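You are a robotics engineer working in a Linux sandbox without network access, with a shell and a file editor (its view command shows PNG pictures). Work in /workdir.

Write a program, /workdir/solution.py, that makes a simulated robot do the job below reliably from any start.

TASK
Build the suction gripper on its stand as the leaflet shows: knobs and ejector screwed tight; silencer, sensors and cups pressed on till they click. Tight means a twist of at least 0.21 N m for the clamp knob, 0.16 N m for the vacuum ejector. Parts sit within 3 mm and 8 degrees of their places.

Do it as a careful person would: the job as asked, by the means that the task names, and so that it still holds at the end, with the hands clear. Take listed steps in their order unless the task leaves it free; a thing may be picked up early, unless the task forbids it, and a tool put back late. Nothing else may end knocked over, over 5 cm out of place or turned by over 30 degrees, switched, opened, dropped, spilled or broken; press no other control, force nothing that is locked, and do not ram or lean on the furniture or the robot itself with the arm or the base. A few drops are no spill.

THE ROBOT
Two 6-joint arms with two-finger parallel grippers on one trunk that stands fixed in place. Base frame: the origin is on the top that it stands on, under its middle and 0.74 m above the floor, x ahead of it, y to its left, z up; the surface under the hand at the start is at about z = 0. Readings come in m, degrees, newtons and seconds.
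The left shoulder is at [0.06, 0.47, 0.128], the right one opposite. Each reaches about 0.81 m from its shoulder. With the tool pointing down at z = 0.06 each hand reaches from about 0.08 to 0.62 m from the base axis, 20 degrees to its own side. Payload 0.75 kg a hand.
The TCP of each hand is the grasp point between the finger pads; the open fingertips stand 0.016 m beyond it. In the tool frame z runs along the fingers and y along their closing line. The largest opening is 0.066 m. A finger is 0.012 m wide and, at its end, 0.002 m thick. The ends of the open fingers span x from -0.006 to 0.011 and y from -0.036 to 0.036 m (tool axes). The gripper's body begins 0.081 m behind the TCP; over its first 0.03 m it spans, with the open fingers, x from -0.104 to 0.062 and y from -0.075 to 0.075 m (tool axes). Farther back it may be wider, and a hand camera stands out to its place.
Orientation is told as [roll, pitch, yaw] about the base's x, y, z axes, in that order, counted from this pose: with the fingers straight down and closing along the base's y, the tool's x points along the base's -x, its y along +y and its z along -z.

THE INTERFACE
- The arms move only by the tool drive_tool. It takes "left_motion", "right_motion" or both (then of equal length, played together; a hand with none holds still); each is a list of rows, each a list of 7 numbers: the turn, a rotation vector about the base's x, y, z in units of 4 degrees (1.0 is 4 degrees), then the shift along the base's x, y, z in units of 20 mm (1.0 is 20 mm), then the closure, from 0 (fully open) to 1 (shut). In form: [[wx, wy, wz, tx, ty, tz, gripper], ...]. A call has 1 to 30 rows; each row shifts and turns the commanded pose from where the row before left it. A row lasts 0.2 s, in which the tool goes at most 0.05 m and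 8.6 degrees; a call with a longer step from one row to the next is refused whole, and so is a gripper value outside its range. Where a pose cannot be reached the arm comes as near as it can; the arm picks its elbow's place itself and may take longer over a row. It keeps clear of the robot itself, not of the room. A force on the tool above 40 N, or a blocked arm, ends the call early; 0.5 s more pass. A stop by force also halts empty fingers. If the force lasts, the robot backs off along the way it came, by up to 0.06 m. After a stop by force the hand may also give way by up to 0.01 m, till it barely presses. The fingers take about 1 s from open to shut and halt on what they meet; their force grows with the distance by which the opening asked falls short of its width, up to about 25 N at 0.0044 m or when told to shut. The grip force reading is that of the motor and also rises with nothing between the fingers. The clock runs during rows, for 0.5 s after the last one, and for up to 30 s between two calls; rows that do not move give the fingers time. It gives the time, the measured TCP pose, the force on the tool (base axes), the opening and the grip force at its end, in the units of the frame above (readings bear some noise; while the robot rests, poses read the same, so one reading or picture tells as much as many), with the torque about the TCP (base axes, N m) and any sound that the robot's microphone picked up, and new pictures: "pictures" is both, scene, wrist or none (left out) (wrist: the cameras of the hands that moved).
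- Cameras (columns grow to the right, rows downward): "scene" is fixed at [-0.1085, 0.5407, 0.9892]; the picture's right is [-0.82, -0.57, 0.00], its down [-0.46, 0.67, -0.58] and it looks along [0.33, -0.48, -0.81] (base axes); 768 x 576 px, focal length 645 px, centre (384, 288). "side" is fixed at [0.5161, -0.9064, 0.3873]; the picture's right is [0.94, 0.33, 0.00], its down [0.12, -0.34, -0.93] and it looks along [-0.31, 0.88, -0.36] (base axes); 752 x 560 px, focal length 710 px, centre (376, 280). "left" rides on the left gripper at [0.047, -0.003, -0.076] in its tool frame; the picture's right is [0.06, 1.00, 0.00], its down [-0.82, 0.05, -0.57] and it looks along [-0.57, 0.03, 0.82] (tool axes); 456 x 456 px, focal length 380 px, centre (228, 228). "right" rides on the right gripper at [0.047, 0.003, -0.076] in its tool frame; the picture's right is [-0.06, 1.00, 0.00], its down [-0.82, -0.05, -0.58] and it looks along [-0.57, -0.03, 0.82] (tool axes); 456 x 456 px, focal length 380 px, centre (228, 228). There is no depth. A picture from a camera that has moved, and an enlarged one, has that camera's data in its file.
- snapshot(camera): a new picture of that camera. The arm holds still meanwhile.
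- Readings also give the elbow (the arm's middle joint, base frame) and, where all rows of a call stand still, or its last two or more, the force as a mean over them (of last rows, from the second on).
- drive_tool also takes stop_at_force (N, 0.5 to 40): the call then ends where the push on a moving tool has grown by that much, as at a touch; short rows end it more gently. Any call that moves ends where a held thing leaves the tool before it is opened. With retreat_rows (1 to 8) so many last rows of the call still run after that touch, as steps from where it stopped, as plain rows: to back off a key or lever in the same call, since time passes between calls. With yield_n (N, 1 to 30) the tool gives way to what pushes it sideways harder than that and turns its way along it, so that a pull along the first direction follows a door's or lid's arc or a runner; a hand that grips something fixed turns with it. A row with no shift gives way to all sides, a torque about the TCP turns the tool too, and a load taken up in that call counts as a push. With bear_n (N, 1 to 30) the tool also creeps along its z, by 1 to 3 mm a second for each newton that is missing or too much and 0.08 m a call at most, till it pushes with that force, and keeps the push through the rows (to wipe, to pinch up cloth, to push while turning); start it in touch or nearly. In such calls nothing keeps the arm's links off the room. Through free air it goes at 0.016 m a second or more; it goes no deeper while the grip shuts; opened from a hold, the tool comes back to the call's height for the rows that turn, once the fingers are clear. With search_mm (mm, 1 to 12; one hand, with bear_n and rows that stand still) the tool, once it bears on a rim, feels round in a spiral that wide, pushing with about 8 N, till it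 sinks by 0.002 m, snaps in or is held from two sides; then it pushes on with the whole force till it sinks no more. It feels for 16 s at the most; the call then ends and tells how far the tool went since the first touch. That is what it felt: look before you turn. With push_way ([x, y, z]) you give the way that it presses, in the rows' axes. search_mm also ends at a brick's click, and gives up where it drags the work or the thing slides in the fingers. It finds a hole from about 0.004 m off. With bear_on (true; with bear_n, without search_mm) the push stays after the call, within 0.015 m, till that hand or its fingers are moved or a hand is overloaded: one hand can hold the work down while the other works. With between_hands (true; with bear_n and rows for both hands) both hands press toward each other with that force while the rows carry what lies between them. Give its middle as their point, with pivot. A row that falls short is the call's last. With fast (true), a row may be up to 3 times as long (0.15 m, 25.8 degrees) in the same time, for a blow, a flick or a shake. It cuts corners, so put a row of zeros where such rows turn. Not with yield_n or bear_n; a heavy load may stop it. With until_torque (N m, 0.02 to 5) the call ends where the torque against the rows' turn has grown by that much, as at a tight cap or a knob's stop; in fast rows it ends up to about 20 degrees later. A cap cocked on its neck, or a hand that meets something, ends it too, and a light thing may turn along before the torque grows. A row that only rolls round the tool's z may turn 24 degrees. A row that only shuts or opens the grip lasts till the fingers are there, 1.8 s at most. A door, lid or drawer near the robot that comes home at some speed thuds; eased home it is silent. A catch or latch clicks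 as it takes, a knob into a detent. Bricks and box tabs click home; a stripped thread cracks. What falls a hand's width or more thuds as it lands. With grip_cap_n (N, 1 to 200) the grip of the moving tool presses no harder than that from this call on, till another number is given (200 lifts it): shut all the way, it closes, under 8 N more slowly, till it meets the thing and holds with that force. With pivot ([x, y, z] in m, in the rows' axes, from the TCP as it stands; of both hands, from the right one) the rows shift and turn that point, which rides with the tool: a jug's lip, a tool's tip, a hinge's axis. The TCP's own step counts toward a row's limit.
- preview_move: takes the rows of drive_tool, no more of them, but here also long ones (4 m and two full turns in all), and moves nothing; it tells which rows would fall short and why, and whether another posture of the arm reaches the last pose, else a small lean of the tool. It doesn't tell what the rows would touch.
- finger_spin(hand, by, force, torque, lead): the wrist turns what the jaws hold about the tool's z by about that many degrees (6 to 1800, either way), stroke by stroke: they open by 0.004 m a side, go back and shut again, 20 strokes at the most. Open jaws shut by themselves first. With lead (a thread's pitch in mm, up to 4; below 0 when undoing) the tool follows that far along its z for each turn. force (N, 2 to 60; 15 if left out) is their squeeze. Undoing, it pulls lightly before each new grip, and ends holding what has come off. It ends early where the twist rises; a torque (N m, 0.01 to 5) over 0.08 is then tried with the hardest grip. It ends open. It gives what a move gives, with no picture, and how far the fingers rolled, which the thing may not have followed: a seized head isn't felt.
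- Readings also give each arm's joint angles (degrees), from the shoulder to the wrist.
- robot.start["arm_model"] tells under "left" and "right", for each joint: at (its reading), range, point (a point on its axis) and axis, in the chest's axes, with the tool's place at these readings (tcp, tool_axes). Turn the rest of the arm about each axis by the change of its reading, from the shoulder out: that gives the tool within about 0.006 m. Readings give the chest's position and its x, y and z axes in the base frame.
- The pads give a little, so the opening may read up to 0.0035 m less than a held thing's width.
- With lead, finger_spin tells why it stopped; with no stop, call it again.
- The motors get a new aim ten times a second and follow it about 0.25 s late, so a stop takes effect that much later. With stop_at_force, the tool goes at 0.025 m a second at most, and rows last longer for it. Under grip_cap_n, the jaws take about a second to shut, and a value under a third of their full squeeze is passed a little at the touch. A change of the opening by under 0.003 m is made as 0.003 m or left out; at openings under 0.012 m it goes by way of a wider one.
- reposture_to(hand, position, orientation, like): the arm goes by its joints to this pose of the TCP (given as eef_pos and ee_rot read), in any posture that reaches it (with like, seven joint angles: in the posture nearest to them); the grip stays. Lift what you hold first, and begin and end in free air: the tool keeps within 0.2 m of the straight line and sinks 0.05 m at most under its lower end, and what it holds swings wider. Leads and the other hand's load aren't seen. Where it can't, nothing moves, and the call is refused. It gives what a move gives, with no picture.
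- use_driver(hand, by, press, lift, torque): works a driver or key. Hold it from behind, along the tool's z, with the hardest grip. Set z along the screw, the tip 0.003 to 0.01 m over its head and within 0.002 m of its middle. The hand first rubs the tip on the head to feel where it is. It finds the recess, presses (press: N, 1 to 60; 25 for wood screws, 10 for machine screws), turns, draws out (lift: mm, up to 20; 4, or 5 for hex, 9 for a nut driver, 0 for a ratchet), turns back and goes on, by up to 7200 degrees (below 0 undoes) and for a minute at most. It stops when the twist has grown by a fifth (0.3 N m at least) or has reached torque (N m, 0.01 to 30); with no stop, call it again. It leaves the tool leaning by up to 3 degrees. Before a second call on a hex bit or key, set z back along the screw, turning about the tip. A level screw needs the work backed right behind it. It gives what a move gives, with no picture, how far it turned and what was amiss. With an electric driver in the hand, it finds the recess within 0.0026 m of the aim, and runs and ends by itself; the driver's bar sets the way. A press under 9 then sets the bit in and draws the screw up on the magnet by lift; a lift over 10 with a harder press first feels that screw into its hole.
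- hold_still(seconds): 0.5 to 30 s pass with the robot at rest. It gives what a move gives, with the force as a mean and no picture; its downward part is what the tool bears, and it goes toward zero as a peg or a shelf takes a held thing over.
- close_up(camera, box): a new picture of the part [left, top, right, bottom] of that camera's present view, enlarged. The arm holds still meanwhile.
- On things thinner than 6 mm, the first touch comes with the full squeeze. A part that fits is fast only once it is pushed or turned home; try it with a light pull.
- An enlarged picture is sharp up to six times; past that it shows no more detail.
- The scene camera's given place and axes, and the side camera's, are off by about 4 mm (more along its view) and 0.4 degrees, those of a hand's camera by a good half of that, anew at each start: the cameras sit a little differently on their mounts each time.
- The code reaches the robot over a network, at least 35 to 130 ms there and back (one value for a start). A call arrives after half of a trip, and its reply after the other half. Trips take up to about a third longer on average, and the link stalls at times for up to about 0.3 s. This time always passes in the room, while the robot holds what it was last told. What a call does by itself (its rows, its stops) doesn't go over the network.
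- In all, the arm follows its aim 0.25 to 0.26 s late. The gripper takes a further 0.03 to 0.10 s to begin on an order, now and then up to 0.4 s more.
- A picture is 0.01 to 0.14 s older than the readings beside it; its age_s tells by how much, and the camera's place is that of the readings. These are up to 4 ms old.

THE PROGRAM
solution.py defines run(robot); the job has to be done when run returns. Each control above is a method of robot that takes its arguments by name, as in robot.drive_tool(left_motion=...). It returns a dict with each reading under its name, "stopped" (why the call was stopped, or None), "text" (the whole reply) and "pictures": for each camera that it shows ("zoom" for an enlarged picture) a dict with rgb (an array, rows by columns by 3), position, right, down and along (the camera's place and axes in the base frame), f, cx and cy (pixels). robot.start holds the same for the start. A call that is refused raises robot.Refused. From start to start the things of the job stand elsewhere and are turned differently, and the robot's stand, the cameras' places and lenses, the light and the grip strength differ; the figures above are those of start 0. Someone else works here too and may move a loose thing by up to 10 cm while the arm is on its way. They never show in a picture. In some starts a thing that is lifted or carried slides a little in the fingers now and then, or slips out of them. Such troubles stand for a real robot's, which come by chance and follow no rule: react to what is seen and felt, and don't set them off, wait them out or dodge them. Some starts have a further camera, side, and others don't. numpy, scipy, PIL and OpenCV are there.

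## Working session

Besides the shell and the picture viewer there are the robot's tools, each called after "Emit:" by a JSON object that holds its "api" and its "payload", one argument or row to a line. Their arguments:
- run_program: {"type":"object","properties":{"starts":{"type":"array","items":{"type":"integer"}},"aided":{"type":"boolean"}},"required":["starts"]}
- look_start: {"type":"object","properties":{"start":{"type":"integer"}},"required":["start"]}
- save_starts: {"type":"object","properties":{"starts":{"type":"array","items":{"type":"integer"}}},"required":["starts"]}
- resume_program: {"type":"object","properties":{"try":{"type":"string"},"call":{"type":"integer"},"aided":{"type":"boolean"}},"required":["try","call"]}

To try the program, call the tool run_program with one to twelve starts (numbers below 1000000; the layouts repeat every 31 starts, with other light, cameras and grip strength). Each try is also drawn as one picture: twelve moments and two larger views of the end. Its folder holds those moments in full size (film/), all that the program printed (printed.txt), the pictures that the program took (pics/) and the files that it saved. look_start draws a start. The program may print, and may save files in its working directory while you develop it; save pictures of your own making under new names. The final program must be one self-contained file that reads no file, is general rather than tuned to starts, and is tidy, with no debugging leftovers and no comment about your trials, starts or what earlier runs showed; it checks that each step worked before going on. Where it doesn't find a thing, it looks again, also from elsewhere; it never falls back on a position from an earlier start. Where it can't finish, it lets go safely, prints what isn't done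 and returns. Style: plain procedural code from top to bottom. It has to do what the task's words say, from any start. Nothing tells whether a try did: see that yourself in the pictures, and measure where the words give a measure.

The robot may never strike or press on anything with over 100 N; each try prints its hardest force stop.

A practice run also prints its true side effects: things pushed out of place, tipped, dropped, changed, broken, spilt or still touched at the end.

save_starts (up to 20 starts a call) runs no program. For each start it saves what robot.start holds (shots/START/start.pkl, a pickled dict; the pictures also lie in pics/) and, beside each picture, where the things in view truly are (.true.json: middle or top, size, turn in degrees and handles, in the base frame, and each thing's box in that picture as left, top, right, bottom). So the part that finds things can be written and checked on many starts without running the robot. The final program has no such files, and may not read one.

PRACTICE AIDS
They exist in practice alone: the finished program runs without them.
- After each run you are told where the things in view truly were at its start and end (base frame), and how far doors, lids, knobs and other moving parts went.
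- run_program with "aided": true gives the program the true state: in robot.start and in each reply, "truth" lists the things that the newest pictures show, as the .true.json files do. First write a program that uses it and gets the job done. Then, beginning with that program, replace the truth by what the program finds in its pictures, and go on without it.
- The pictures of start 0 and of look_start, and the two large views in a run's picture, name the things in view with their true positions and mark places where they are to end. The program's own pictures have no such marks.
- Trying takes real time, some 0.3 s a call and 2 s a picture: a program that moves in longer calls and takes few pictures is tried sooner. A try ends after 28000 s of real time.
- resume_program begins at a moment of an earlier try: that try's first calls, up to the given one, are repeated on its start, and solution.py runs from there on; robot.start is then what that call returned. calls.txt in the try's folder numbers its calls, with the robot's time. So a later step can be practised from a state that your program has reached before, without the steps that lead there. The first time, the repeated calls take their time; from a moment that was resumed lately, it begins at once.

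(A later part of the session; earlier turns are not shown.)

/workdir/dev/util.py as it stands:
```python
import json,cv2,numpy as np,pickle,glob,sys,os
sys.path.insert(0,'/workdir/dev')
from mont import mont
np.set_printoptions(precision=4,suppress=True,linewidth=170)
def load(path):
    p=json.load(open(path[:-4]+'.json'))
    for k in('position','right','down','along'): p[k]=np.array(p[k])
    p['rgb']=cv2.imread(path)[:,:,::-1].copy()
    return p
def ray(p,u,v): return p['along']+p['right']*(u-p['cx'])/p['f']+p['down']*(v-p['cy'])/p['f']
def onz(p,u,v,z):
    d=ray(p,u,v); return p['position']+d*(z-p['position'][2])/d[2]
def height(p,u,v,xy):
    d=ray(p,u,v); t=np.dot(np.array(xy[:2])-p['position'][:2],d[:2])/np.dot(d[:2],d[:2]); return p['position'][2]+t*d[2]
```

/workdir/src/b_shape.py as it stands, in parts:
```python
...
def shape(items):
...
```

```bash
cd /workdir; cat src/g_move.py src/m_seat.py
```

```text
# ---------------------------------------------------------------- moving the arms

OPEN = 0.066
SLACK = np.array([0.12, 0.68, 0.33, 0.08, 0.14, 0.16]) * DEG    # how far each joint trails its command, by friction
STIFFNESS = np.array([43, 265, 227, 10.4, 37, 10.4])    # of each joint, in N m a radian


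def call(name, **arguments):
    try:
        reply = getattr(S["robot"], name)(**arguments)
    except S["robot"].Refused as refusal:
        raise RuntimeError("the robot refused: %s" % refusal)
    S["snaps"] += "snap" in str(reply.get("heard"))
    if "left_eef_pos" in reply:
        S["reply"] = reply
        for side in SIDES:
            q = read_angles(side, read_pose(reply, side))
            S["q"][side] = S["q"][side] if q is None else q
        update_hands()
    return reply


def update_hands():
    S["at"] = {side: forward(side, S["q"][side] + S["offsets"][side]) for side in SIDES}
    for side, part in S["held"].items():
        if part:
            part["T"] = S["at"][side] @ part["in_hand"]


def opening(side):
    return S["reply"][side + "_grip_width"]


def row(A, B, side):
    return [float(v) for v in (*rotvec(B[:3, :3] @ A[:3, :3].T) / (4 * DEG), *(B[:3, 3] - A[:3, 3]) / 0.02,
                               S["closure"][side])]


def rows_to(A, B, side):
    n = int(max(np.linalg.norm(B[:3, 3] - A[:3, 3]) / 0.049, np.linalg.norm(rotvec(B @ inv(A))) / (8.5 * DEG))) + 1
    return [row(between(A, B, i / n), between(A, B, (i + 1) / n), side) for i in range(n)]


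def command(q, lead):
    """The pose to ask for, so that the soft joints come to rest at these readings."""
    T = arm_pose(q)
    swung = rot_z(q[0]) @ rot_y(q[1] + q[2])
    droop = [np.cross(axis, T[:3, 2])[2] for axis in (swung[:, 1], swung[:, 2], swung @ rot_z(q[3])[:, 1])]
    fore = np.sin(q[1] + q[2])
    sag = [0, 0.4 * droop[0] - 1.22 * np.sin(q[1] + CRANK) - 0.36 * fore, -0.39 * fore, 0.43 * droop[1],
           0.38 * droop[2], 0]
    return arm_pose(q + np.array(sag) * DEG + SLACK * lead)


def drive(side, rows, **options):
    """Play rows on one arm. Raises an error if the hand loses what it holds."""
    reply = call("drive_tool", **{side + "_motion": rows}, **options)
    if not reply["stopped"] and "out of reach" in reply["text"]:
        reply["stopped"] = "out of reach"
    if reply["stopped"]:
        S["lead"][side], S["aim"][side] = np.zeros(6), S["q"][side]
    part = S["held"][side]
    if part and S["closure"][side] == 1 and opening(side) < 0.4 * span(part["kind"], part["in_hand"]):
        S["held"][side] = None
        lose(part)
        raise RuntimeError("the %s slipped out of the hand" % part["kind"])
    return reply


def follow(side, path, rest=0, **options):
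    """Drive along true joint angles, leading each joint by what its friction takes."""
    begin = S["q"][side]
    scatter = 0.3 * np.clip(S["aim"][side] - begin, -0.3 * DEG, 0.3 * DEG)
    lead = S["lead"][side].copy()
    rows, before, aim = [], begin, command(begin + scatter, lead)
    for q in path:
        q = q - S["offsets"][side]
        lead = np.clip(lead + (q - before) / (0.25 * DEG + 0.3 * SLACK), -1, 1)
        ahead = command(q, lead)
        rows += rows_to(aim, ahead, side)
        before, aim = q, ahead
    rows += [row(aim, aim, side)] * rest
    S["aim"][side] = before
    pictures = options.pop("pictures", None)
    while rows:
        now, rows = (rows, []) if len(rows) <= 30 else (rows[:26], rows[26:])
        wanted = {"pictures": pictures} if pictures and not rows else {}
        reply = drive(side, now, **options, **wanted)
        if reply["stopped"]:
            raise RuntimeError("the %s arm was stopped: %s" % (side, reply["stopped"]))
    stuck = abs(S["q"][side] - begin) < 0.08 * DEG
    S["lead"][side] = np.where(stuck, np.clip(lead + (before - S["q"][side]) / SLACK, -1, 1), lead)
    return reply


def eased(n):
    s = np.arange(1, n + 1) / n
    return 0.6 * s + 0.2 * (1 - np.cos(np.pi * s))


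def swing(side, q0, q1):
    """An even path in joint space."""
    samples = [forward(side, q0 + s * (q1 - q0)) for s in np.linspace(0, 1, 5)]
    n = max(max(np.linalg.norm(b[:3, 3] - a[:3, 3]) / 0.036, np.linalg.norm(rotvec(b @ inv(a))) / (6.5 * DEG))
            for a, b in zip(samples, samples[1:]))
    return [q0 + s * (q1 - q0) for s in eased(int(4 * n) + 1)]


def line(side, A, B, pace=0.02):
    """Joint angles along a straight line."""
    n = int(max(np.linalg.norm(B[:3, 3] - A[:3, 3]) / pace, np.linalg.norm(rotvec(B @ inv(A))) / (5 * DEG))) + 1
    path = [inverse(side, between(A, B, s)) for s in (0, *eased(n))]
    if any(q is None for q in path) or abs(np.diff(path, axis=0)).max() > 0.6:
        raise RuntimeError("a straight move is out of reach")
    return path[1:]


def straight(side, T, pace=0.02, **options):
    return follow(side, line(side, S["at"][side], T, pace), **options)


def way_up(side, height):
    """A path that raises the hand: straight up, or by the shoulder where the arm cannot do that."""
    goal, q = shifted(S["at"][side], height * EZ), S["q"][side] + S["offsets"][side]
    if reach(side, goal, 0) is not None and reach(side, S["at"][side], 0) is not None:
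        return line(side, S["at"][side], goal, 0.012)
    return swing(side, q, q - [0, height / 0.5, 0, 0, 0, 0])


def miss(side, T, point=(0.004, 0, 0.016)):
    return apply(T, point) - apply(S["at"][side], point)


def settle(side, T, within=0.5 * MM, point=(0.004, 0, 0.016), tries=4):
    """Correct the hand's pose in small steps till a point of it is in place."""
    for _ in range(tries):
        if np.linalg.norm(miss(side, T, point)) < within and np.linalg.norm(rotvec(T @ inv(S["at"][side]))) < 0.7 * DEG:
            return
        straight(side, T, 0.004)


def arm_gap(space, side, q, width, floor=0.0):
    """The least gap of an arm and what it holds to the room and to a level over the table."""
    T, held = forward(side, q), S["held"][side]
    gap = min(body_gap(space, side, T, q), finger_gap(space, T, width), T[2, 3] - 0.016 - floor, own_gap(T, width) + 0.012)
    if held:
        points = apply(T @ held["in_hand"], KINDS[held["kind"]]["skin"])
        gap = min(gap, distance(space, points), points[:, 2].min() - floor, distance(OWN_ZONES, points) + 0.012)
    return gap


def is_clear(space, side, path, width, ends, margin):
    """Whether a path keeps a margin to everything, which may shrink towards its ends: (place, gap there).
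    Away from them the hand also has to pass over parts that nobody has seen."""
    for q in path:
        p = forward(side, q)[:3, 3]
        floor = min(0.042, *(np.linalg.norm((p - end)[:2]) for end, _ in ends))
        wanted = min(margin, *(gap - 0.25 * abs(gap) - 0.001 + 0.1 * np.linalg.norm(p - end) for end, gap in ends))
        if arm_gap(space, side, q, width, floor) < wanted:
            return False
    return True


def raised(side, q, height, most=0.57):
    """The same wrist angles with the wrist at least so high, drawn in as far as that needs."""
    T = forward(side, q)
    out = (T[:3, 3] - HAND * T[:3, 2] - SHOULDER[side])
    rise = max(height - T[2, 3], 0)
    radius = np.hypot(*out[:2])
    inward = radius - np.clip(radius, 0.22, min(most, np.sqrt(max(0.585 ** 2 - (out[2] + rise) ** 2, 0.05))))
    up = inverse(side, shifted(T, rise * EZ - inward * unit(out * [1, 1, 0])))
    if up is None:
        return q
    up[3:] = np.where(abs(up[3:] - q[3:]) > 1, q[3:], up[3:])
    return np.clip(up, Q_LOW + S["offsets"][side] + 2 * DEG, Q_HIGH + S["offsets"][side] - 2 * DEG)


def route(side, goal, space):
    """The lowest way through free air to some joint angles."""
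    here = S["q"][side] + S["offsets"][side]
    width = max(opening(side), OPEN * (1 - S["closure"][side]))
    ends = [(forward(side, q)[:3, 3], arm_gap(space, side, q, width)) for q in (here, goal)]
    ways = [[]]
    for most in (0.57, 0.45, 0.33):
        for height in (0.11, 0.15, 0.19, 0.24):
            a, b = raised(side, here, height, most), raised(side, goal, height, most)
            ways += [[a], [b], [a, b], [a, np.r_[a[:3], b[3:]], b], [a, np.r_[b[:3], a[3:]], b]]
    for margin in (0.018, 0.009, 0.004) if ends[1][1] > 0 else ():
        for vias in ways:
            stops = [here] + vias + [goal]
            path = [q for a, b in zip(stops, stops[1:]) if abs(a - b).max() > 1e-6 for q in swing(side, a, b)] or [goal]
            if is_clear(space, side, path, width, ends, margin):
                return path
    raise RuntimeError("there is no clear way for the %s arm" % side)


def travel(side, T, **options):
    park(other_side(side))
    S["busy"], goal = side, inverse(side, T)
    if goal is None:
        raise RuntimeError("a place is out of the %s arm's reach" % side)
    return follow(side, route(side, goal, room()), **options)


def set_opening(side, width):
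    S["closure"][side] = float(np.clip(1 - width / OPEN, 0, 1))


def grip(side, width, **options):
    set_opening(side, width)
    return drive(side, [row(pose(), pose(), side)], **options)


def roll(side, by, step=23 * DEG, **options):
    """Turn the hand about its own axis. Gives the angle turned and whether the turn was stopped."""
    begin, n = S["q"][side][5], int(abs(by) / step) + 1
    one = row(pose(), pose(R=turn(command(S["q"][side], S["lead"][side])[:3, 2] * by / n)), side)
    stopped = drive(side, [one] * n, **options)["stopped"]
    S["aim"][side] = S["q"][side]
    return S["q"][side][5] - begin, bool(stopped)


def bearing(side):
    """How hard the hand pushes down, the joints' friction included."""
    return S["reply"].get(side + "_mean force", S["reply"][side + "_force"])[2]


def twist(side):
    """How hard the hand twists about its own axis."""
    return -np.array(S["reply"][side + "_wrist_torque"]) @ arm_pose(S["q"][side])[:3, 2]


def feel_round(side, way):
    """Bear lightly along a true direction and feel round in a small spiral till the held part sinks."""
    q = inverse(side, shifted(S["at"][side], 0.004 * way))
    if q is not None:
        told_way = unit(arm_pose(q - S["offsets"][side])[:3, 3] - arm_pose(S["q"][side])[:3, 3])
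        drive(side, [row(pose(), pose(), side)] * 2, bear_n=6, search_mm=3, push_way=told_way.tolist())
        S["lead"][side], S["aim"][side] = np.zeros(6), S["q"][side]


def press(side, point, way, forces):
    """Press a point of the hand ever harder along a true direction till something snaps, then ease off.
    Each joint is led by what its share of the force bends it, so the push stays straight."""
    q, snaps, begin = S["q"][side], S["snaps"], apply(S["at"][side], point)
    levers = np.array([apply(forward(side, q + S["offsets"][side] + 1e-6 * e), point) - begin for e in np.eye(6)]) / 1e-6
    slack = arm_angles(command(q, np.zeros(6)))
    asked = command(S["aim"][side], S["lead"][side])
    for force in (*forces, 0):
        if force and (S["snaps"] > snaps or bearing(side) > 35 or np.linalg.norm(apply(S["at"][side], point) - begin) > 0.008):
            continue
        ahead = arm_pose(slack + levers @ way * force / STIFFNESS)
        rows = [row(between(asked, ahead, i / 3), between(asked, ahead, (i + 1) / 3), side) for i in range(3)]
        stopped = drive(side, rows + [row(ahead, ahead, side)] * 3)["stopped"]
        note('press', force, np.array(S["reply"].get(side + "_mean force", [0])), (apply(S["at"][side], point) - begin) * 1000, S["snaps"] - snaps)
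        if stopped:
            return
        asked = ahead
    S["lead"][side], S["aim"][side] = np.zeros(6), q


def tool_pose(p, yaw=0.0, tilt=0.0):
    """Fingers down, then leant so that the camera's side comes down, then turned about the vertical."""
    return pose(p, rot_z(yaw) @ rot_y(-tilt) @ DOWN)


def backed(T, far):
    return shifted(T, -far * T[:3, 2])


def park(side):
    T = tool_pose(PARKED[side])
    if np.linalg.norm(S["at"][side][:3, 3] - T[:3, 3]) > 0.04:
        S["busy"] = side
        follow(side, route(side, inverse(side, T), room()))


# ---------------------------------------------------------------- putting parts on their seats

PITCH = {"knob": 1.15 * MM, "ejector": 1.35 * MM}
TIGHT = {"knob": 0.21, "ejector": 0.16}
# To what height over its place a held part is lowered, and below what height it is past the rim (mm).
SINK = {"spine": (0, 5), "cross arm": (1, 20), "knob": (5, 10.5), "ejector": (4, 8.5), "silencer": (0, 4.5),
        "sensor": (0, 6.5), "spring": (1.5, 23), "cup": (0, 4.5)}


def spin_on(seat, T):
    """How far a pose is turned about a seat's axis."""
    local = inv(seat) @ T
    return np.arctan2(local[1, 0] - local[0, 1], local[0, 0] + local[1, 1])


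def carrier_of(step):
    """The shape and the pose of what a step's part goes on."""
    carrier = STEPS[step][1]
    if carrier is None:
        return STAND, S["stand"]
    return KINDS[S["built"][carrier]["kind"]]["model"], S["built"][carrier]["T"]


def sight_carrier(views, step):
    """Measure what a step's part goes on. Gives the seat's pose."""
    (model, T), seat = carrier_of(step), seat_pose(step)
    things = [thing for thing in in_the_way(views, model, T) if thing[1] is not T]
    prior = belief(seat[:3, 3], (1.5, 1.5, 0.5), (0.3, 0.3, 1.0))
    starts = [T] + [guess for _, guess in slide(views[0], model, T, 10, things)]
    rough = max((fit(views[:1], model, start, prior, things, mean=T) for start in starts), key=lambda f: f[1])[0]
    found, agree, count, _ = fit(views, model, rough, prior, things, (5, 3, 2, 1.5, 1.5), T)
    note('seat', agree, count, ((found @ inv(T) @ seat)[:3, 3] - seat[:3, 3]) * 1000, rotvec(found @ inv(T)) / DEG)
    if agree < 0.45 or count < 25:
        return seat
    if agree > 0.6 and STEPS[step][1] is not None:
        S["built"][STEPS[step][1]]["T"] = pose((*found[:2, 3], T[2, 3]), rot_z(spin_on(pose(), found)))
    return found @ inv(T) @ seat


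def sight_seat(view, side, step):
    """Measure the held part and its seat in the same pictures. Gives the seat's pose."""
    part, seat = S["held"][side], seat_pose(step)
    K = KINDS[part["kind"]]
    views = [view]
    if not K["spins"]:
        views.append(zoom(view, np.vstack([apply(part["T"], K["skin"]), apply(seat, K["skin"] * [1, 1, 0.4])])))
    feel(views, side)
    return sight_carrier(views, step)


def aligned(kind, seat, T):
    """The pose on a seat that is nearest to a part's pose."""
    spin = spin_on(seat, T)
    return seat @ pose(R=rot_z(np.round(spin / np.pi) * np.pi if KINDS[kind]["spins"] else spin))


def over_seat(side, seat, height):
    """The tool's pose that holds its part so high over a seat."""
    part = S["held"][side]
    return shifted(aligned(part["kind"], seat, part["T"]), height * seat[:3, 2]) @ inv(part["in_hand"])


def off_seat(part, seat):
    """How far a part is beside and above a seat."""
    x, y, z = apply(inv(seat), part["T"][:3, 3])
    return np.hypot(x, y), z


def bring_over(side, step):
    """Carry the held part to over its seat. Gives the seat's pose."""
    part = S["held"][side]
    kind, entry = part["kind"], KINDS[part["kind"]]["entry"]
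    put = put_as_held(side, turned(kind, seat_pose(step)), entry + 0.025)
    if not put:
        raise RuntimeError("the %s does not lie right in the hand" % kind)
    seat = sight_seat(view_from(side, shifted(put[1] @ inv(part["in_hand"]), (entry + 0.025) * EZ)), side, step)
    straight(side, over_seat(side, seat, entry + 0.012), 0.006)
    return seat


def line_up(side, seat):
    """Sink the held part to just over a seat in short steps, correcting its place on the way."""
    part = S["held"][side]
    entry = KINDS[part["kind"]]["entry"]
    for height in (0.004, 0.0028, 0.002, 0.0015):
        straight(side, over_seat(side, seat, min(entry + height, off_seat(part, seat)[1])), 0.003)
        beside, above = off_seat(part, seat)
        note('at', height * 1000, apply(inv(seat), part["T"][:3, 3]) * 1000, tilt_of(inv(seat) @ part["T"]) / DEG)
        if above < entry + 0.0005 or beside < 0.6 * MM and above < entry + 0.004:
            return


def lower(side, seat):
    """Lower the held part along its seat's axis in short steps, till it is down or something bears it.
    Gives the last height asked for."""
    part = S["held"][side]
    entry, (last, caught) = KINDS[part["kind"]]["entry"], np.array(SINK[part["kind"]]) * MM
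    second = entry - 0.0065
    for height in (entry - 0.003, *np.linspace(second, last, 2 + int((second - last) / 0.008))):
        beside, above = off_seat(part, seat)
        if above > height:
            down = shifted(S["at"][side], (height - above) * seat[:3, 2])
            straight(side, down if beside < 0.7 * MM else over_seat(side, seat, height), 0.003)
            note('lower', height * 1000, apply(inv(seat), part["T"][:3, 3]) * 1000, np.array(S["reply"][side + "_force"]))
            above = off_seat(part, seat)[1]
            if above > max(caught, height + 0.004) or above > height + 0.0012 and bearing(side) > 9:
                break
    return height


def slip_on(side, step):
    """Get the held part onto its seat. Where it catches on the rim, it is lifted and tried a little to one side.
    Gives the seat's pose."""
    part = S["held"][side]
    kind, entry, caught = part["kind"], KINDS[part["kind"]]["entry"], SINK[part["kind"]][1] * MM
    if S["built"].pop(step, None):
        part["seated"] = False
        follow(side, way_up(side, entry + 0.012 - off_seat(part, seat_pose(step))[1]))
    seat = bring_over(side, step)
    for attempt in range(12):
        seat = sight_seat(view_after(side, line(side, S["at"][side], over_seat(side, seat, entry + 0.006), 0.003)), side, step)
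        if tilt_of(part["T"]) > 5 * DEG:
            seat = bring_over(side, step)
            continue
        aim = shifted(seat, 0.35 * MM * np.sqrt(attempt) * rot_z(2.4 * attempt)[0])
        line_up(side, aim)
        asked = lower(side, aim)
        if off_seat(part, seat)[1] > caught and attempt % 4 == 3 and kind not in (*PRESSED, "spring"):
            feel_round(side, -seat[:3, 2])
        if off_seat(part, seat)[1] < caught:
            seat = sight_seat(snap(side), side, step)
            beside, above = off_seat(part, seat)
            note('seen', attempt, beside * 1000, above * 1000, tilt_of(inv(seat) @ part["T"]) / DEG)
            if above < caught and beside < 0.003 and tilt_of(part["T"]) < 12 * DEG:
                part["seated"], S["built"][step] = True, part
                return seat
        follow(side, way_up(side, entry + 0.007 - asked))
    raise RuntimeError("the %s does not go on its seat" % kind)


def screw(side, seat):
    """Turn the held part down its thread, stroke by stroke; the last turn is a slow one. True once it is tight."""
    part = S["held"][side]
    kind, height, snug = part["kind"], off_seat(part, seat)[1], False
    for _ in range(13):
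        if not snug:
            by, snug = roll(side, 162 * DEG - S["q"][side][5], until_torque=0.12)
            snug = snug or twist(side) > 0.17
            height = max(height - PITCH[kind] * by / (2 * np.pi), 0)
            note('roll', by / DEG, height * 1000, apply(inv(seat), part["T"][:3, 3]) * 1000, opening(side) * 1000, twist(side))
        grip(side, KINDS[kind]["width"] + 0.014)
        roll(side, -60 * DEG * ((S["q"][side][5] + 162 * DEG) // (60 * DEG)))
        note('back', apply(inv(seat), part["T"][:3, 3]) * 1000)
        settle(side, over_seat(side, seat, height), 1.2 * MM, tries=3)
        grip(side, 0)
        if snug:
            by, stopped = roll(side, 30 * DEG, 1.5 * DEG, until_torque=1.4 * TIGHT[kind])
            note('tighten', by / DEG, stopped, opening(side) * 1000, twist(side))
            if stopped or twist(side) > TIGHT[kind] + 0.04:
                return True
            snug = twist(side) > 0.12
    return False


def put_on(side, step):
    """Put the held part on its seat, screw it tight if it has a thread, and let go. Gives the view after that."""
    part = S["held"][side]
    snaps, seat = S["snaps"], seat_pose(step)
    on_thread = part["seated"] and part["kind"] in SCREWED and off_seat(part, seat)[1] < SINK[part["kind"]][1] * MM
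    seat = sight_seat(snap(side), side, step) if on_thread else slip_on(side, step)
    part["fast"] = screw(side, seat) if part["kind"] in SCREWED else S["snaps"] > snaps
    return let_go(side, release_width(side))


# ---------------------------------------------------------------- checking and pressing home

def measure(view, step):
    """Fit a built-in part to a view. True if it is seen on its seat, False if it is missing, None if it is hidden."""
    part = S["built"][step]
    kind, K = part["kind"], KINDS[part["kind"]]
    seat = aligned(kind, seat_pose(step), part["T"])
    others = in_the_way([view], K["model"], seat, [part])
    survey_maps(view)
    whole = dict(view, bench=view["free"] > 0)
    if showing(whole, kind, seat, others)[0] < 0.25:
        return None
    reach_of = np.vstack([apply(shifted(seat, rise * EZ), K["skin"]) for rise in (0, K["entry"] / 2)])
    views = [view] if K["spins"] else [view, zoom(view, reach_of, 20)]
    prior = belief(seat[:3, 3], (1.5, 1.5, 6), 1.5 if K["spins"] else 4)
    fits = []
    for spin in range(0, 60, 10) if kind == "knob" else (0,):
        mean = seat @ pose(R=rot_z(spin * DEG))
        fits += [(fit(views[:1], K["model"], shifted(mean, rise * EZ), prior, others, mean=mean), rise, mean)
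                 for rise in np.arange(0, K["entry"] + 0.002, 0.004)[:3 if kind == "knob" else None]]
    (T, *_), _, mean = max(fits, key=lambda f: f[0][1] - 4 * f[1])
    T, agree = fit(views, K["model"], T, prior, others, (5, 3, 2, 1.5, 1.5), mean)[:2]
    colour = showing(whole, kind, T, others)[1]
    note('measure', kind, agree, colour, apply(inv(seat), T[:3, 3]) * 1000, rotvec(inv(seat) @ T) / DEG)
    if agree < (0.3 if colour > 0.5 and K["colour"] not in PLAIN else 0.5) or colour < 0.15 and agree < 0.65:
        return False
    part["T"] = T if not K["spins"] or seat[:3, 0] @ seat_pose(step)[:3, 0] > 0 else T @ pose(R=rot_z(np.pi))
    return True


def is_there(step, view):
    """Whether a built-in part is on its seat, by the given view or by others from round about."""
    part, side = S["built"][step], S["busy"]
    verdicts = [measure(view, step) if view else None]
    for side, quarter in [(s, k) for s in (side, other_side(side)) for k in (0, 2, 1, 3)]:
        if verdicts[-1] or verdicts.count(False) >= 3 or part["fast"] and view:
            break
        view = look(side, middle(part), (0.17, 0.21), (90 * quarter + np.array([0, 20, -20])) * DEG, (0.3, 0, 0.55))
        verdicts.append(view and measure(view, step))
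    return bool(verdicts[-1]) or part["fast"] or False not in verdicts


def sits(step):
    part, seat = S["built"][step], seat_pose(step)
    beside, above = off_seat(part, seat)
    return above < (0.007 if part["kind"] == "spring" else 0.0025) and beside < 0.0035 and tilt_of(part["T"]) < 6 * DEG


def top_of(part):
    return apply(part["T"], KINDS[part["kind"]]["skin"][:, 2].max() * EZ)


def press_pose(part, width):
    """The handiest way to set the fingertips on a part's top: the hand, its pose and the point of it that touches."""
    space, top, options = room(part), top_of(part), []
    for side in SIDES:
        for lean, across in ((0, 3.8), (12, 9), (-12, -1.4), (25, 9), (-25, -1.4), (38, 9), (-38, -1.4)):
            tip = np.array([across * MM, 0, 0.016])
            for yaw in ALL_ROUND:
                T = tool_pose((0, 0, 0), yaw, lean * DEG)
                T[:3, 3] = top - T[:3, :3] @ tip
                found = hand_cost(space, side, T, [width], top[2] - 0.01, HOVER)
                if found:
                    swing_by = np.linalg.norm(rotvec(T @ inv(S["at"][side]))) if side == S["busy"] else 3
                    options.append((found[0] + abs(lean) / 8 + 0.25 * swing_by, side, T, tip))
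    if not options:
        raise RuntimeError("no hand can press on the %s" % part["kind"])
    return min(options, key=lambda o: o[0])[1:]


def press_home(step):
    """Press a part down with the fingertips till it clicks. Gives the view after that."""
    part, snaps = S["built"][step], S["snaps"]
    width = 0.016 if part["kind"] == "cup" else 0.003
    side, T, tip = press_pose(part, width)
    S["trying"] = side, T.copy()
    view = view_from(side, backed(T, 0.05))
    if measure(view, step) is False:
        return view
    T[:3, 3] = top_of(part) - T[:3, :3] @ tip
    grip(side, width)
    straight(side, shifted(T, 0.012 * EZ))
    settle(side, shifted(T, 0.004 * EZ), 0.9 * MM, tip, 3)
    straight(side, shifted(T, -0.001 * EZ), 0.003)
    note('touch', side, 180 - round(tilt_of(T) / DEG), miss(side, T, tip) * 1000, np.array(S["reply"][side + "_force"]))
    press(side, tip, -EZ, range(12, 50, 4))
    part["fast"] = S["snaps"] > snaps
    if not part["fast"]:
        S["failed"].append(S["trying"])
    follow(side, way_up(side, 0.015))
    set_opening(side, OPEN)
    return view_after(side, line(side, S["at"][side], backed(T, 0.055)))


def take_again(step):
    """Take hold of a part that is on its seat. Gives the hand."""
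    part = S["built"][step]
    plan = best_way(room(), part["kind"], part["T"], finishes(step))
    if not plan:
        raise RuntimeError("no hand can take the %s again" % part["kind"])
    side, in_hand = plan["side"], plan["in_hand"]
    before = levelled(part["kind"], part["T"])
    S["trying"] = side, before @ inv(in_hand)
    measure(view_from(side, backed(before @ inv(in_hand), 0.05)), step)
    period = np.pi if KINDS[part["kind"]]["spins"] else np.pi / 3 if part["kind"] == "knob" else 1e-3
    part["T"] = part["T"] @ pose(R=rot_z(np.round(spin_on(part["T"], before) / period) * period))
    grip(side, plan["width"])
    if not close_on(side, part, in_hand, plan["width"]):
        raise RuntimeError("the %s could not be taken again" % part["kind"])
    return side
```

```bash
cd /workdir; cat src/h_look.py src/j_survey.py
```

```text
# ---------------------------------------------------------------- hand cameras and calibration

def camera_pose(picture):
    u, _, v = np.linalg.svd(np.c_[picture["right"], picture["down"], picture["along"]])
    return pose(picture["position"], u @ v)


def view_of(picture, T):
    tone, grain = tone_of(picture["rgb"])
    return {"T": T, "f": picture["f"], "c": np.array([picture["cx"], picture["cy"]]) - 0.5, "rgb": picture["rgb"],
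            "tone": tone, "grain": grain, "free": np.ones(tone.shape[:2], np.uint8), "arms": dict(S["q"])}


def hand_view(side, picture, masked=True):
    """A hand camera's picture with the camera's true pose; the fingers are blanked out."""
    q = read_angles(side, camera_pose(picture) @ inv(S["told_mount"][side]))
    tool = forward(side, q + S["offsets"][side])
    view = view_of(picture, tool @ S["mount"][side])
    view.update(side=side, q=q, tool=tool)
    for s in PAIR if masked else ():
        corners = project(view, apply(tool, finger_corners(opening(side), s)))[0]
        hull = cv2.convexHull(np.clip(corners, -20000, 20000).round().astype(np.int32))
        cv2.fillConvexPoly(view["free"], hull, 0)
        cv2.polylines(view["free"], [hull], True, 0, 3 + int(picture["f"] / 130))
    return view


def snap(side):
    return hand_view(side, call("snapshot", camera=side)["pictures"][side])


def zoom(view, points, margin=14):
    """An enlarged picture of some points, from where the hand stands."""
    px = project(view, points)[0]
    size = view["free"].shape[0]
    half = np.clip((px.max(0) - px.min(0)).max() / 2 + margin, 55, size / 2)
    u, v = np.clip((px.max(0) + px.min(0)) / 2, half, size - half)
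    box = [int(u - half), int(v - half), int(u - half) + int(2 * half), int(v - half) + int(2 * half)]
    return hand_view(view["side"], call("close_up", camera=view["side"], box=box)["pictures"]["zoom"])


def halved(view):
    """The same view at half size."""
    rgb = cv2.resize(view["rgb"], None, fx=0.5, fy=0.5, interpolation=cv2.INTER_AREA)
    tone, grain = tone_of(rgb)
    kept = {key: view[key] for key in ("T", "arms", "side", "q", "tool")}
    return dict(kept, f=view["f"] / 2, c=(view["c"] - 0.5) / 2, rgb=rgb, tone=tone, grain=grain,
                free=view["free"][::2, ::2].copy())


def find_fingers(side, picture):
    """Where the camera sits, by the outline of the open fingers."""
    view = view_of(picture, S["mount"][side])
    model = finger_edges(opening(side))
    guess = slide(view, model, pose(), 36)[0][1]
    T, agree, _, _ = fit([view], model, guess, belief([0, 0, 0.016], 4, 0.05), reaches=(6, 5, 4, 3, 2, 1.2, 1.2))
    if agree > 0.75:
        S["finger_marks"].append((side, apply(inv(view["T"]) @ T, [0.004, 0, 0.016])))


def calibrated(x):
    """The stand, the tray, the joint offsets and the camera mounts that a parameter vector stands for."""
    stand = pose((x[0], x[1], 0), rot_z(x[2]))
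    out = {"stand": stand, "tray": stand @ pose((x[3], x[4], 0), rot_z(x[5])), "offsets": {}, "mount": {},
           "base": {}}
    for side, p in zip(SIDES, (x[6:23], x[23:40])):
        told = S["told_mount"][side]
        out["offsets"][side] = p[:6]
        out["mount"][side] = pose(told[:3, 3] + p[6:9], turn(p[9:12]) @ told[:3, :3])
        out["base"][side] = pose(SHOULDER[side] + p[12:15], turn([p[15], p[16], 0]))
    return out


def sighting_misfit(state, sighting):
    side, q, name, seen, root = sighting
    camera = state["base"][side] @ arm_pose(q + state["offsets"][side]) @ state["mount"][side]
    error = inv(seen) @ inv(camera) @ state[name]
    return root @ np.r_[error[:3, 3], cv2.Rodrigues(error[:3, :3])[0][:, 0]]


def calibrate():
    """Solve for the joint offsets, the camera mounts and the fixtures' places from all sightings so far."""
    arm = np.r_[np.array([1.2, 0.4, 0.4, 3, 3, 3]) * DEG, [3 * MM] * 3, [0.25 * DEG] * 3, 4 * MM, 4 * MM, MM,
                [0.3 * DEG] * 2]
    doubt = np.r_[0.2, 0.2, 3 * DEG, 0.01, 0.01, 2 * DEG, arm, arm]
    usual = np.r_[0.3, 0, 0, 0.01, -0.3, np.zeros(35)]
    x = S["x"]
    for _ in range(3):
        states = [calibrated(x + 1e-6 * e) for e in np.vstack([np.zeros(40), np.eye(40)])]
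        H, g = np.diag(doubt ** -2), (usual - x) / doubt ** 2
        terms = [(s[0], lambda state, s=s: sighting_misfit(state, s)) for s in S["sightings"]]
        terms += [(side, lambda state, side=side, mark=mark:
                   (apply(state["mount"][side], mark) - [0.004, 0, 0.016]) / np.array([0.3, 0.3, 0.8]) / MM)
                  for side, mark in S["finger_marks"]]
        for side, misfit in terms:
            r, J = misfit(states[0]), np.zeros((40, 6))
            for k in [*range(6), *(range(6, 23) if side == "left" else range(23, 40))]:
                J[k, :len(r)] = (misfit(states[k + 1]) - r) / 1e-6
            weight = 1 / (1 + r @ r / 40) if len(S["sightings"]) > 4 else 1
            H += weight * J @ J.T
            g -= weight * J[:, :len(r)] @ r
        step = np.linalg.solve(H, g)
        x = x + step
        if abs(step).max() < 2e-4:
            break
    before = S["stand"]
    S.update(calibrated(x), x=x)
    for part in S["parts"]:
        part["T"] = S["stand"] @ inv(before) @ part["T"]
    update_hands()


def note_sighting(view, name, T, info):
    """Keep a fixture's pose as a camera saw it, with its weight in the fixture's own frame."""
    axes = np.kron(np.eye(2), T[:3, :3])
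    arm = apply(inv(T), view["T"][:3, 3])
    lever = np.eye(6)
    lever[:3, 3:] = np.cross(np.eye(3), arm)
    noise = lever @ np.diag(np.r_[[0.25 * MM] * 3, [0.06 * DEG] * 3] ** 2) @ lever.T
    root = np.linalg.cholesky(np.linalg.inv(6 * axes.T @ np.linalg.inv(info) @ axes + noise)).T
    S["sightings"].append((view["side"], view["q"], name, inv(view["T"]) @ T, root))


def search_fixture(view, model, T, radius, yaws, scales=(0,)):
    """A fixture's pose in a picture whose camera pose is only roughly known."""
    tries = []
    for yaw in yaws:
        for scale in scales:
            guess = shifted(T @ pose(R=rot_z(yaw * DEG)), scale * (T[:3, 3] - view["T"][:3, 3]))
            tries += slide(view, model, guess, radius, keep=2)
    tries.sort(key=lambda t: -t[0])
    fits = [fit([view], model, guess, belief(guess[:3, 3], 20, 6), reaches=(6, 5, 4, 3, 2, 1.2, 1.2))
            for _, guess in tries[:4]]
    return max(fits, key=lambda f: f[1]) if fits else (T, 0, 0, None)


def sight_fixtures(view):
    """Use a view for the calibration, if it shows the stand or the tray."""
    side = view["side"]
    known = sum(s[0] == side for s in S["sightings"])
    found = False
    for name, model in (("stand", STAND), ("tray", TRAY)):
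        if len(seen_edges(view, model, S[name])[0]) < 130 or (name == "tray" and not known):
            continue
        if known >= 3:
            T, agree, count, info = search_fixture(view, model, S[name], 14, (0,))
        else:
            T, agree, count, info = search_fixture(view, model, S[name], 50 if known else 150, (-8, -4, 0, 4, 8),
                                                   (-0.06, 0, 0.06))
        if agree > 0.58 and count > 110:
            note_sighting(view, name, T, info)
            found = True
    if found:
        calibrate()
        view["tool"] = forward(side, view["q"] + S["offsets"][side])
        view["T"] = view["tool"] @ S["mount"][side]
    return found


SWEET = unit(np.array([-0.33, 0, 1.0]))    # the line of sight just clear of the fingertips, in the tool's axes


def look_pose(side, point, distances, yaws, tilts, space):
    """The handiest tool pose that shows a point, or None."""
    here = S["q"][side] + S["offsets"][side]
    options = []
    for rank, far in enumerate(distances):
        for order, tilt in enumerate(tilts):
            for yaw in yaws:
                T = tool_pose((0, 0, 0), yaw, tilt)
                T[:3, 3] = point - T[:3, :3] @ (S["mount"][side][:3, 3] + far * SWEET)
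                q = reach(side, T)
                if q is not None:
                    options.append((rank + 0.7 * order + abs(q - here).max() + 0.3 * abs(q[5]), T, q))
    for _, T, q in sorted(options, key=lambda o: o[0]):
        if arm_gap(space, side, q, OPEN) > 0.015:
            return T
    return None


ALL_ROUND = np.arange(-180, 180, 20) * DEG


def view_after(side, path):
    return hand_view(side, follow(side, path, rest=1, pictures="wrist")["pictures"][side])


def view_from(side, T):
    if not S["held"][side]:
        set_opening(side, OPEN)
    return hand_view(side, travel(side, T, rest=1, pictures="wrist")["pictures"][side])


def look(side, point, distances=(0.17, 0.21, 0.26), yaws=ALL_ROUND, tilts=(0, 0.3, -0.3, 0.6)):
    """Go and take a picture of a point; None if the arm has no pose for that."""
    T = look_pose(side, np.asarray(point, float), distances, yaws, tilts, room())
    return None if T is None else view_from(side, T)


def begin(robot):
    start = robot.start
    S.update(robot=robot, reply=start, parts=[], built={}, sightings=[], finger_marks=[], balance={}, lens={},
             busy="right", failed=[], trying=(None, None), snaps=0,
             q={side: read_angles(side, read_pose(start, side)) for side in SIDES},
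             told_mount={side: inv(read_pose(start, side)) @ camera_pose(start["pictures"][side]) for side in SIDES},
             lead={side: np.zeros(6) for side in SIDES}, closure=dict.fromkeys(SIDES, 0.0), held=dict.fromkeys(SIDES),
             x=np.r_[0.3, 0, 0, 0.01, -0.3, np.zeros(35)], leaflet=pose((0.6, 0, 0)))
    S.update(calibrated(S["x"]), aim=dict(S["q"]))
    update_hands()
    for side in SIDES:
        find_fingers(side, start["pictures"][side])
    calibrate()


def level_search(view, model, centre, radius):
    """The pose of a fixture that stands on the table, from a fixed camera."""
    tries = []
    for yaw in range(-12, 13, 4):
        tries += slide(view, model, pose((*centre, 0), rot_z(yaw * DEG)), radius, keep=2)
    tries.sort(key=lambda t: -t[0])
    fits = []
    for _, T in tries[:5]:
        p = on_level(view, project(view, T[:3, 3])[0], 0)[0]
        fits.append(fit([view], model, pose(p, T[:3, :3]), belief(p, (20, 20, 2), (0.3, 0.3, 6)),
                        reaches=(6, 5, 4, 3, 2, 1.2, 1.2)))
    return max(fits, key=lambda f: f[1]) if fits else (None, 0)


def scene_view():
    picture = call("snapshot", camera="scene")["pictures"]["scene"]
    return view_of(picture, camera_pose(picture))


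def find_fixtures():
    view = scene_view()
    T, agree = level_search(view, STAND, (0.29, 0.03), 0.16 * view["f"] / np.linalg.norm(view["T"][:3, 3] - [0.3, 0, 0]))[:2]
    if agree > 0.5:
        S["x"][:3] = T[0, 3], T[1, 3], rotvec(T)[2]
        S.update(calibrated(S["x"]))
    T, agree = level_search(view, LEAFLET, S["stand"][:2, 3] + [0.2, 0], 80)[:2]
    S["leaflet"] = T if agree > 0.5 else shifted(S["stand"], [0.17, 0, 0])

# ---------------------------------------------------------------- looking round

CELLS = np.array([(x, y, 0.02) for x in np.arange(-0.07, 0.63, 0.025) for y in np.arange(-0.6, 0.63, 0.025)])


def cells_shown(view, usable):
    """Which cells of the bench a camera shows from near enough and steeply enough."""
    way = CELLS - view["T"][:3, 3]
    far = np.linalg.norm(way, axis=1)
    return in_sight(dict(free=usable), project(view, CELLS)[0], 24) & (far < 0.44) & (-way[:, 2] > 0.6 * far)


def take_in(view):
    """Use a hand camera's view for the calibration, the list of parts and the record of what has been seen."""
    sight_fixtures(view)
    if sum(s[0] == view["side"] for s in S["sightings"]) >= 3:
        detect(view)
        shown = cells_shown(view, cv2.erode(view["bench"].astype(np.uint8), np.ones((25, 25), np.uint8)))
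        shown[shown] = ~hidden(STAND, apply(inv(S["stand"]), view["T"][:3, 3]), apply(inv(S["stand"]), CELLS[shown]))
        S["unseen"][shown] = 0


def calibrate_arm(side):
    """Look at the stand from several sides until the arm's true pose is known."""
    toward = np.arctan2(*(S["stand"][:3, 3] - SHOULDER[side])[1::-1])
    out = 1 if side == "left" else -1
    for turned, tilt, far in ((0, 0, 0.28), (60, -0.3, 0.24), (120, 0.2, 0.22), (40, 0.5, 0.2), (-20, 0.5, 0.2),
                              (-70, 0.2, 0.22), (-110, -0.3, 0.24), (-40, -0.3, 0.2)):
        yaws = toward + (turned * out + np.array([0, 15, -15, 30, -30])) * DEG
        view = look(side, apply(S["stand"], [0, 0.03 * out, 0.02]), (far, far + 0.04, far - 0.03), yaws,
                    (tilt, tilt + 0.2, tilt - 0.2))
        if view:
            S["lens"][side] = {"f": view["f"], "c": view["c"], "free": cv2.erode(view["free"], np.ones((31, 31), np.uint8))}
            find_fingers(side, dict(view, cx=view["c"][0] + 0.5, cy=view["c"][1] + 0.5))
            take_in(view)
    if sum(s[0] == side for s in S["sightings"]) < 3:
        raise RuntimeError("the %s hand's camera does not find the stand" % side)


def vantage_points(side, far):
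    """Tool poses that look down on the bench, each with its joint angles and the cells that it shows."""
    out = []
    for x in np.arange(0.02, 0.6, 0.11):
        for y in np.arange(-0.55, 0.6, 0.11):
            for yaw in np.arange(0, 360, 45) * DEG:
                for tilt in (-0.5, -0.2):
                    T = tool_pose((0, 0, 0), yaw, tilt)
                    camera = T @ S["mount"][side]
                    T[:3, 3] = np.array([x, y, 0]) - far * camera[:3, 2] - camera[:3, 3]
                    q = reach(side, T, 8 * DEG)
                    if q is not None:
                        lens = dict(S["lens"][side], T=T @ S["mount"][side])
                        out.append((side, T, q, cells_shown(lens, lens["free"])))
    return out


def search(sides, done, far=0.34):
    """Look over the cells not yet seen, the most telling view first, until done() or nothing is left."""
    points = [point for side in sides for point in vantage_points(side, far)]
    while points and not done():
        gains = [S["unseen"] @ shown / (1 + abs(q - S["q"][side]).max() + 2 * (side != S["busy"]))
                 for side, _, q, shown in points]
        side, T, q, shown = points.pop(int(np.argmax(gains)))
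        if max(gains) < 0.8:
            return
        if arm_gap(room(), side, q, OPEN) > 0.02:
            S["unseen"][shown] *= 0.25
            take_in(view_from(side, T))


def all_found():
    return all(sum(p["kind"] == kind and p["merit"] > SURE for p in S["parts"]) >= K["count"]
               for kind, K in KINDS.items())


def first_look():
    """Find the fixtures, calibrate both arms on the stand and list the parts."""
    for side in SIDES:
        park(side)
    find_fixtures()
    space = solids(furniture())
    S["open_cells"] = np.array([distance(space, cell[None]) > 0.008 for cell in CELLS], float)
    for side, half in (("right", CELLS[:, 1] < 0), ("left", CELLS[:, 1] >= 0)):
        S["unseen"] = S["open_cells"] * half
        calibrate_arm(side)
        search([side], all_found)
    S["unseen"] = S["open_cells"].copy()
    search(SIDES, all_found, 0.28)
```

```bash
cd /workdir; cat runs/021_start66/notes.txt | head -20 | cut -c1-250; cat runs/021_start78/notes.txt | head -20 | cut -c1-250; ls runs/021_start66/pics; cat dev/show.py | head -40
```

```text
  11   29.4 Traceback (most recent call last):
  File "solution.py", line 2544, in run
    begin(robot); first_look(); CAP[:]=[1000,9]
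                  ~~~~~~~~~~^^
  File "solution.py", line 1528, in first_look
    calibrate_arm(side)
    ~~~~~~~~~~~~~^^^^^^
  File "solution.py", line 1480, in calibrate_arm
    raise RuntimeError("the %s hand's camera does not find the stand" % side)
RuntimeError: the right hand's camera does not find the stand

  11   29.4 checkpoint
  11   29.4 Traceback (most recent call last):
  File "solution.py", line 2544, in run
    begin(robot); first_look(); CAP[:]=[1000,9]
                  ~~~~~~~~~~^^
  File "solution.py", line 1528, in first_look
    calibrate_arm(side)
    ~~~~~~~~~~~~~^^^^^^
  File "solution.py", line 1480, in calibrate_arm
    raise RuntimeError("the %s hand's camera does not find the stand" % side)
RuntimeError: the right hand's camera does not find the stand

  11   29.4 checkpoint
000_left.json
000_left.png
000_right.json
000_right.png
000_scene.json
000_scene.png
000_side.json
000_side.png
004_scene.json
004_scene.png
005_right.json
005_right.png
006_right.json
006_right.png
008_right.json
008_right.png
009_right.json
009_right.png
010_right.json
010_right.png
012_right.json
012_right.png
013_right.json
013_right.png
015_right.json
015_right.png
from runlog import *
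import sys
def overlay(run,n,scale=2):
    out=[]; V=run_views(run)
    for i,v in enumerate(V):
        if v['n'] in n:
            w=full(v); parts=v['parts']
            items=[(STAND,v['fx']['stand'],(0,255,255))]+[(KINDS[p['kind']]['model'],p['T'],(255,0,255)) for p in parts]
            im=draw(w,items,scale); cv2.putText(im,'%d'%v['n'],(4,20),0,.7,(0,255,0),2); out.append(im)
    return out
if __name__=='__main__':
    ims=overlay(sys.argv[1],list(map(int,sys.argv[3:])),float(sys.argv[2])); c=int(1900//ims[0].shape[1])
    c=min(c,len(ims)); ims+=[0*ims[0]]*(-len(ims)%c); cv2.imwrite('tmp/a.png',np.vstack([np.hstack(ims[i:i+c]) for i in range(0,len(ims),c)]))
```

```bash
cd /workdir; cat > dev/mp.py <<'E'
import sys,cv2,numpy as np
# montage of raw pictures: mp.py cols size files...
c=int(sys.argv[1]); s=int(sys.argv[2]); ims=[]
for f in sys.argv[3:]:
    im=cv2.imread(f); im=cv2.resize(im,(s,s*im.shape[0]//im.shape[1])); o=np.zeros((s,s,3),np.uint8); o[:im.shape[0]]=im[:s]
    cv2.putText(o,f.split('/')[-1][:-4],(3,16),0,.5,(0,255,0),1); ims.append(o)
ims+=[0*ims[0]]*(-len(ims)%c)
cv2.imwrite('/workdir/tmp/a.png',np.vstack([np.hstack(ims[i:i+c]) for i in range(0,len(ims),c)]))
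E
python3 dev/mp.py 5 380 runs/021_start66/pics/{004_scene,005_right,006_right,008_right,009_right}.png runs/021_start78/pics/{004_scene,005_right,006_right,008_right,009_right}.png; cat dev/runlog.py; ls runs/021_start78/pics
```

```text
from util import *
for _f in sorted(glob.glob('/workdir/src/[a-y]_*.py')): exec(open(_f).read())
def entries(run):
    out=[]
    with open(run+'/log.pkl','rb') as f:
        while True:
            try: out.append(pickle.load(f))
            except Exception: break
    return out
def pic_index(run):
    out=[]
    for j in sorted(glob.glob(run+'/pics/*.json')):
        if j.endswith('.true.json'): continue
        p=json.load(open(j)); out.append((j[:-5]+'.png',np.array(p['position']),p['f'],p['cx'],p['cy']))
    return out
def run_views(run,cp=None):
    """views of a run, lazily loaded; with cp: camera poses from that checkpoint's calibration"""
    idx=pic_index(run); out=[]; used=set()
    st=pickle.load(open(cp,'rb'))[0] if cp else None
    for e in entries(run):
        if e[0]!='view': continue
        _,n,v,op,pos,parts,fx=e
        c=[i for i in idx if abs(i[2]-v['f'])<.01 and abs(i[3]-.5-v['c'][0])<.01 and abs(i[4]-.5-v['c'][1])<.01 and np.linalg.norm(i[1]-pos)<2e-4 and i[0] not in used]
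        if not c: continue
        used.add(c[0][0]); v=dict(v,n=n,file=c[0][0],opening=op,parts=parts,fx=fx)
        if st: v['tool']=forward(v['side'],v['q']+st['offsets'][v['side']]); v['T']=v['tool']@st['mount'][v['side']]
        out.append(v)
    return out
def full(v):
    rgb=cv2.imread(v['file'])[:,:,::-1].copy(); tone,grain=tone_of(rgb)
    w=dict(v,rgb=rgb,tone=tone,grain=grain,free=np.ones(tone.shape[:2],np.uint8))
    for s in PAIR:
        corners=project(w,apply(v['tool'],finger_corners(v['opening'],s)))[0]
        hull=cv2.convexHull(np.clip(corners,-20000,20000).round().astype(np.int32))
        cv2.fillConvexPoly(w['free'],hull,0); cv2.polylines(w['free'],[hull],True,0,3+int(v['f']/130))
    return w
def draw(view,items,scale=2,others=()):
    im=cv2.resize(view['rgb'][:,:,::-1],None,fx=scale,fy=scale,interpolation=cv2.INTER_CUBIC)
    for m,T,col in items:
        P,_=seen_edges(view,m,T,others,gap=4)
        if len(P):
            for u in (project(view,apply(T,P))[0]+.5)*scale-.5: cv2.circle(im,(int(round(u[0])),int(round(u[1]))),1 if scale>.9 else 0,col,-1)
    return im
000_left.json
000_left.png
000_right.json
000_right.png
000_scene.json
000_scene.png
000_side.json
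000_side.png
004_scene.json
004_scene.png
005_right.json
005_right.png
006_right.json
006_right.png
008_right.json
008_right.png
009_right.json
009_right.png
010_right.json
010_right.png
012_right.json
012_right.png
013_right.json
013_right.png
015_right.json
015_right.png
```

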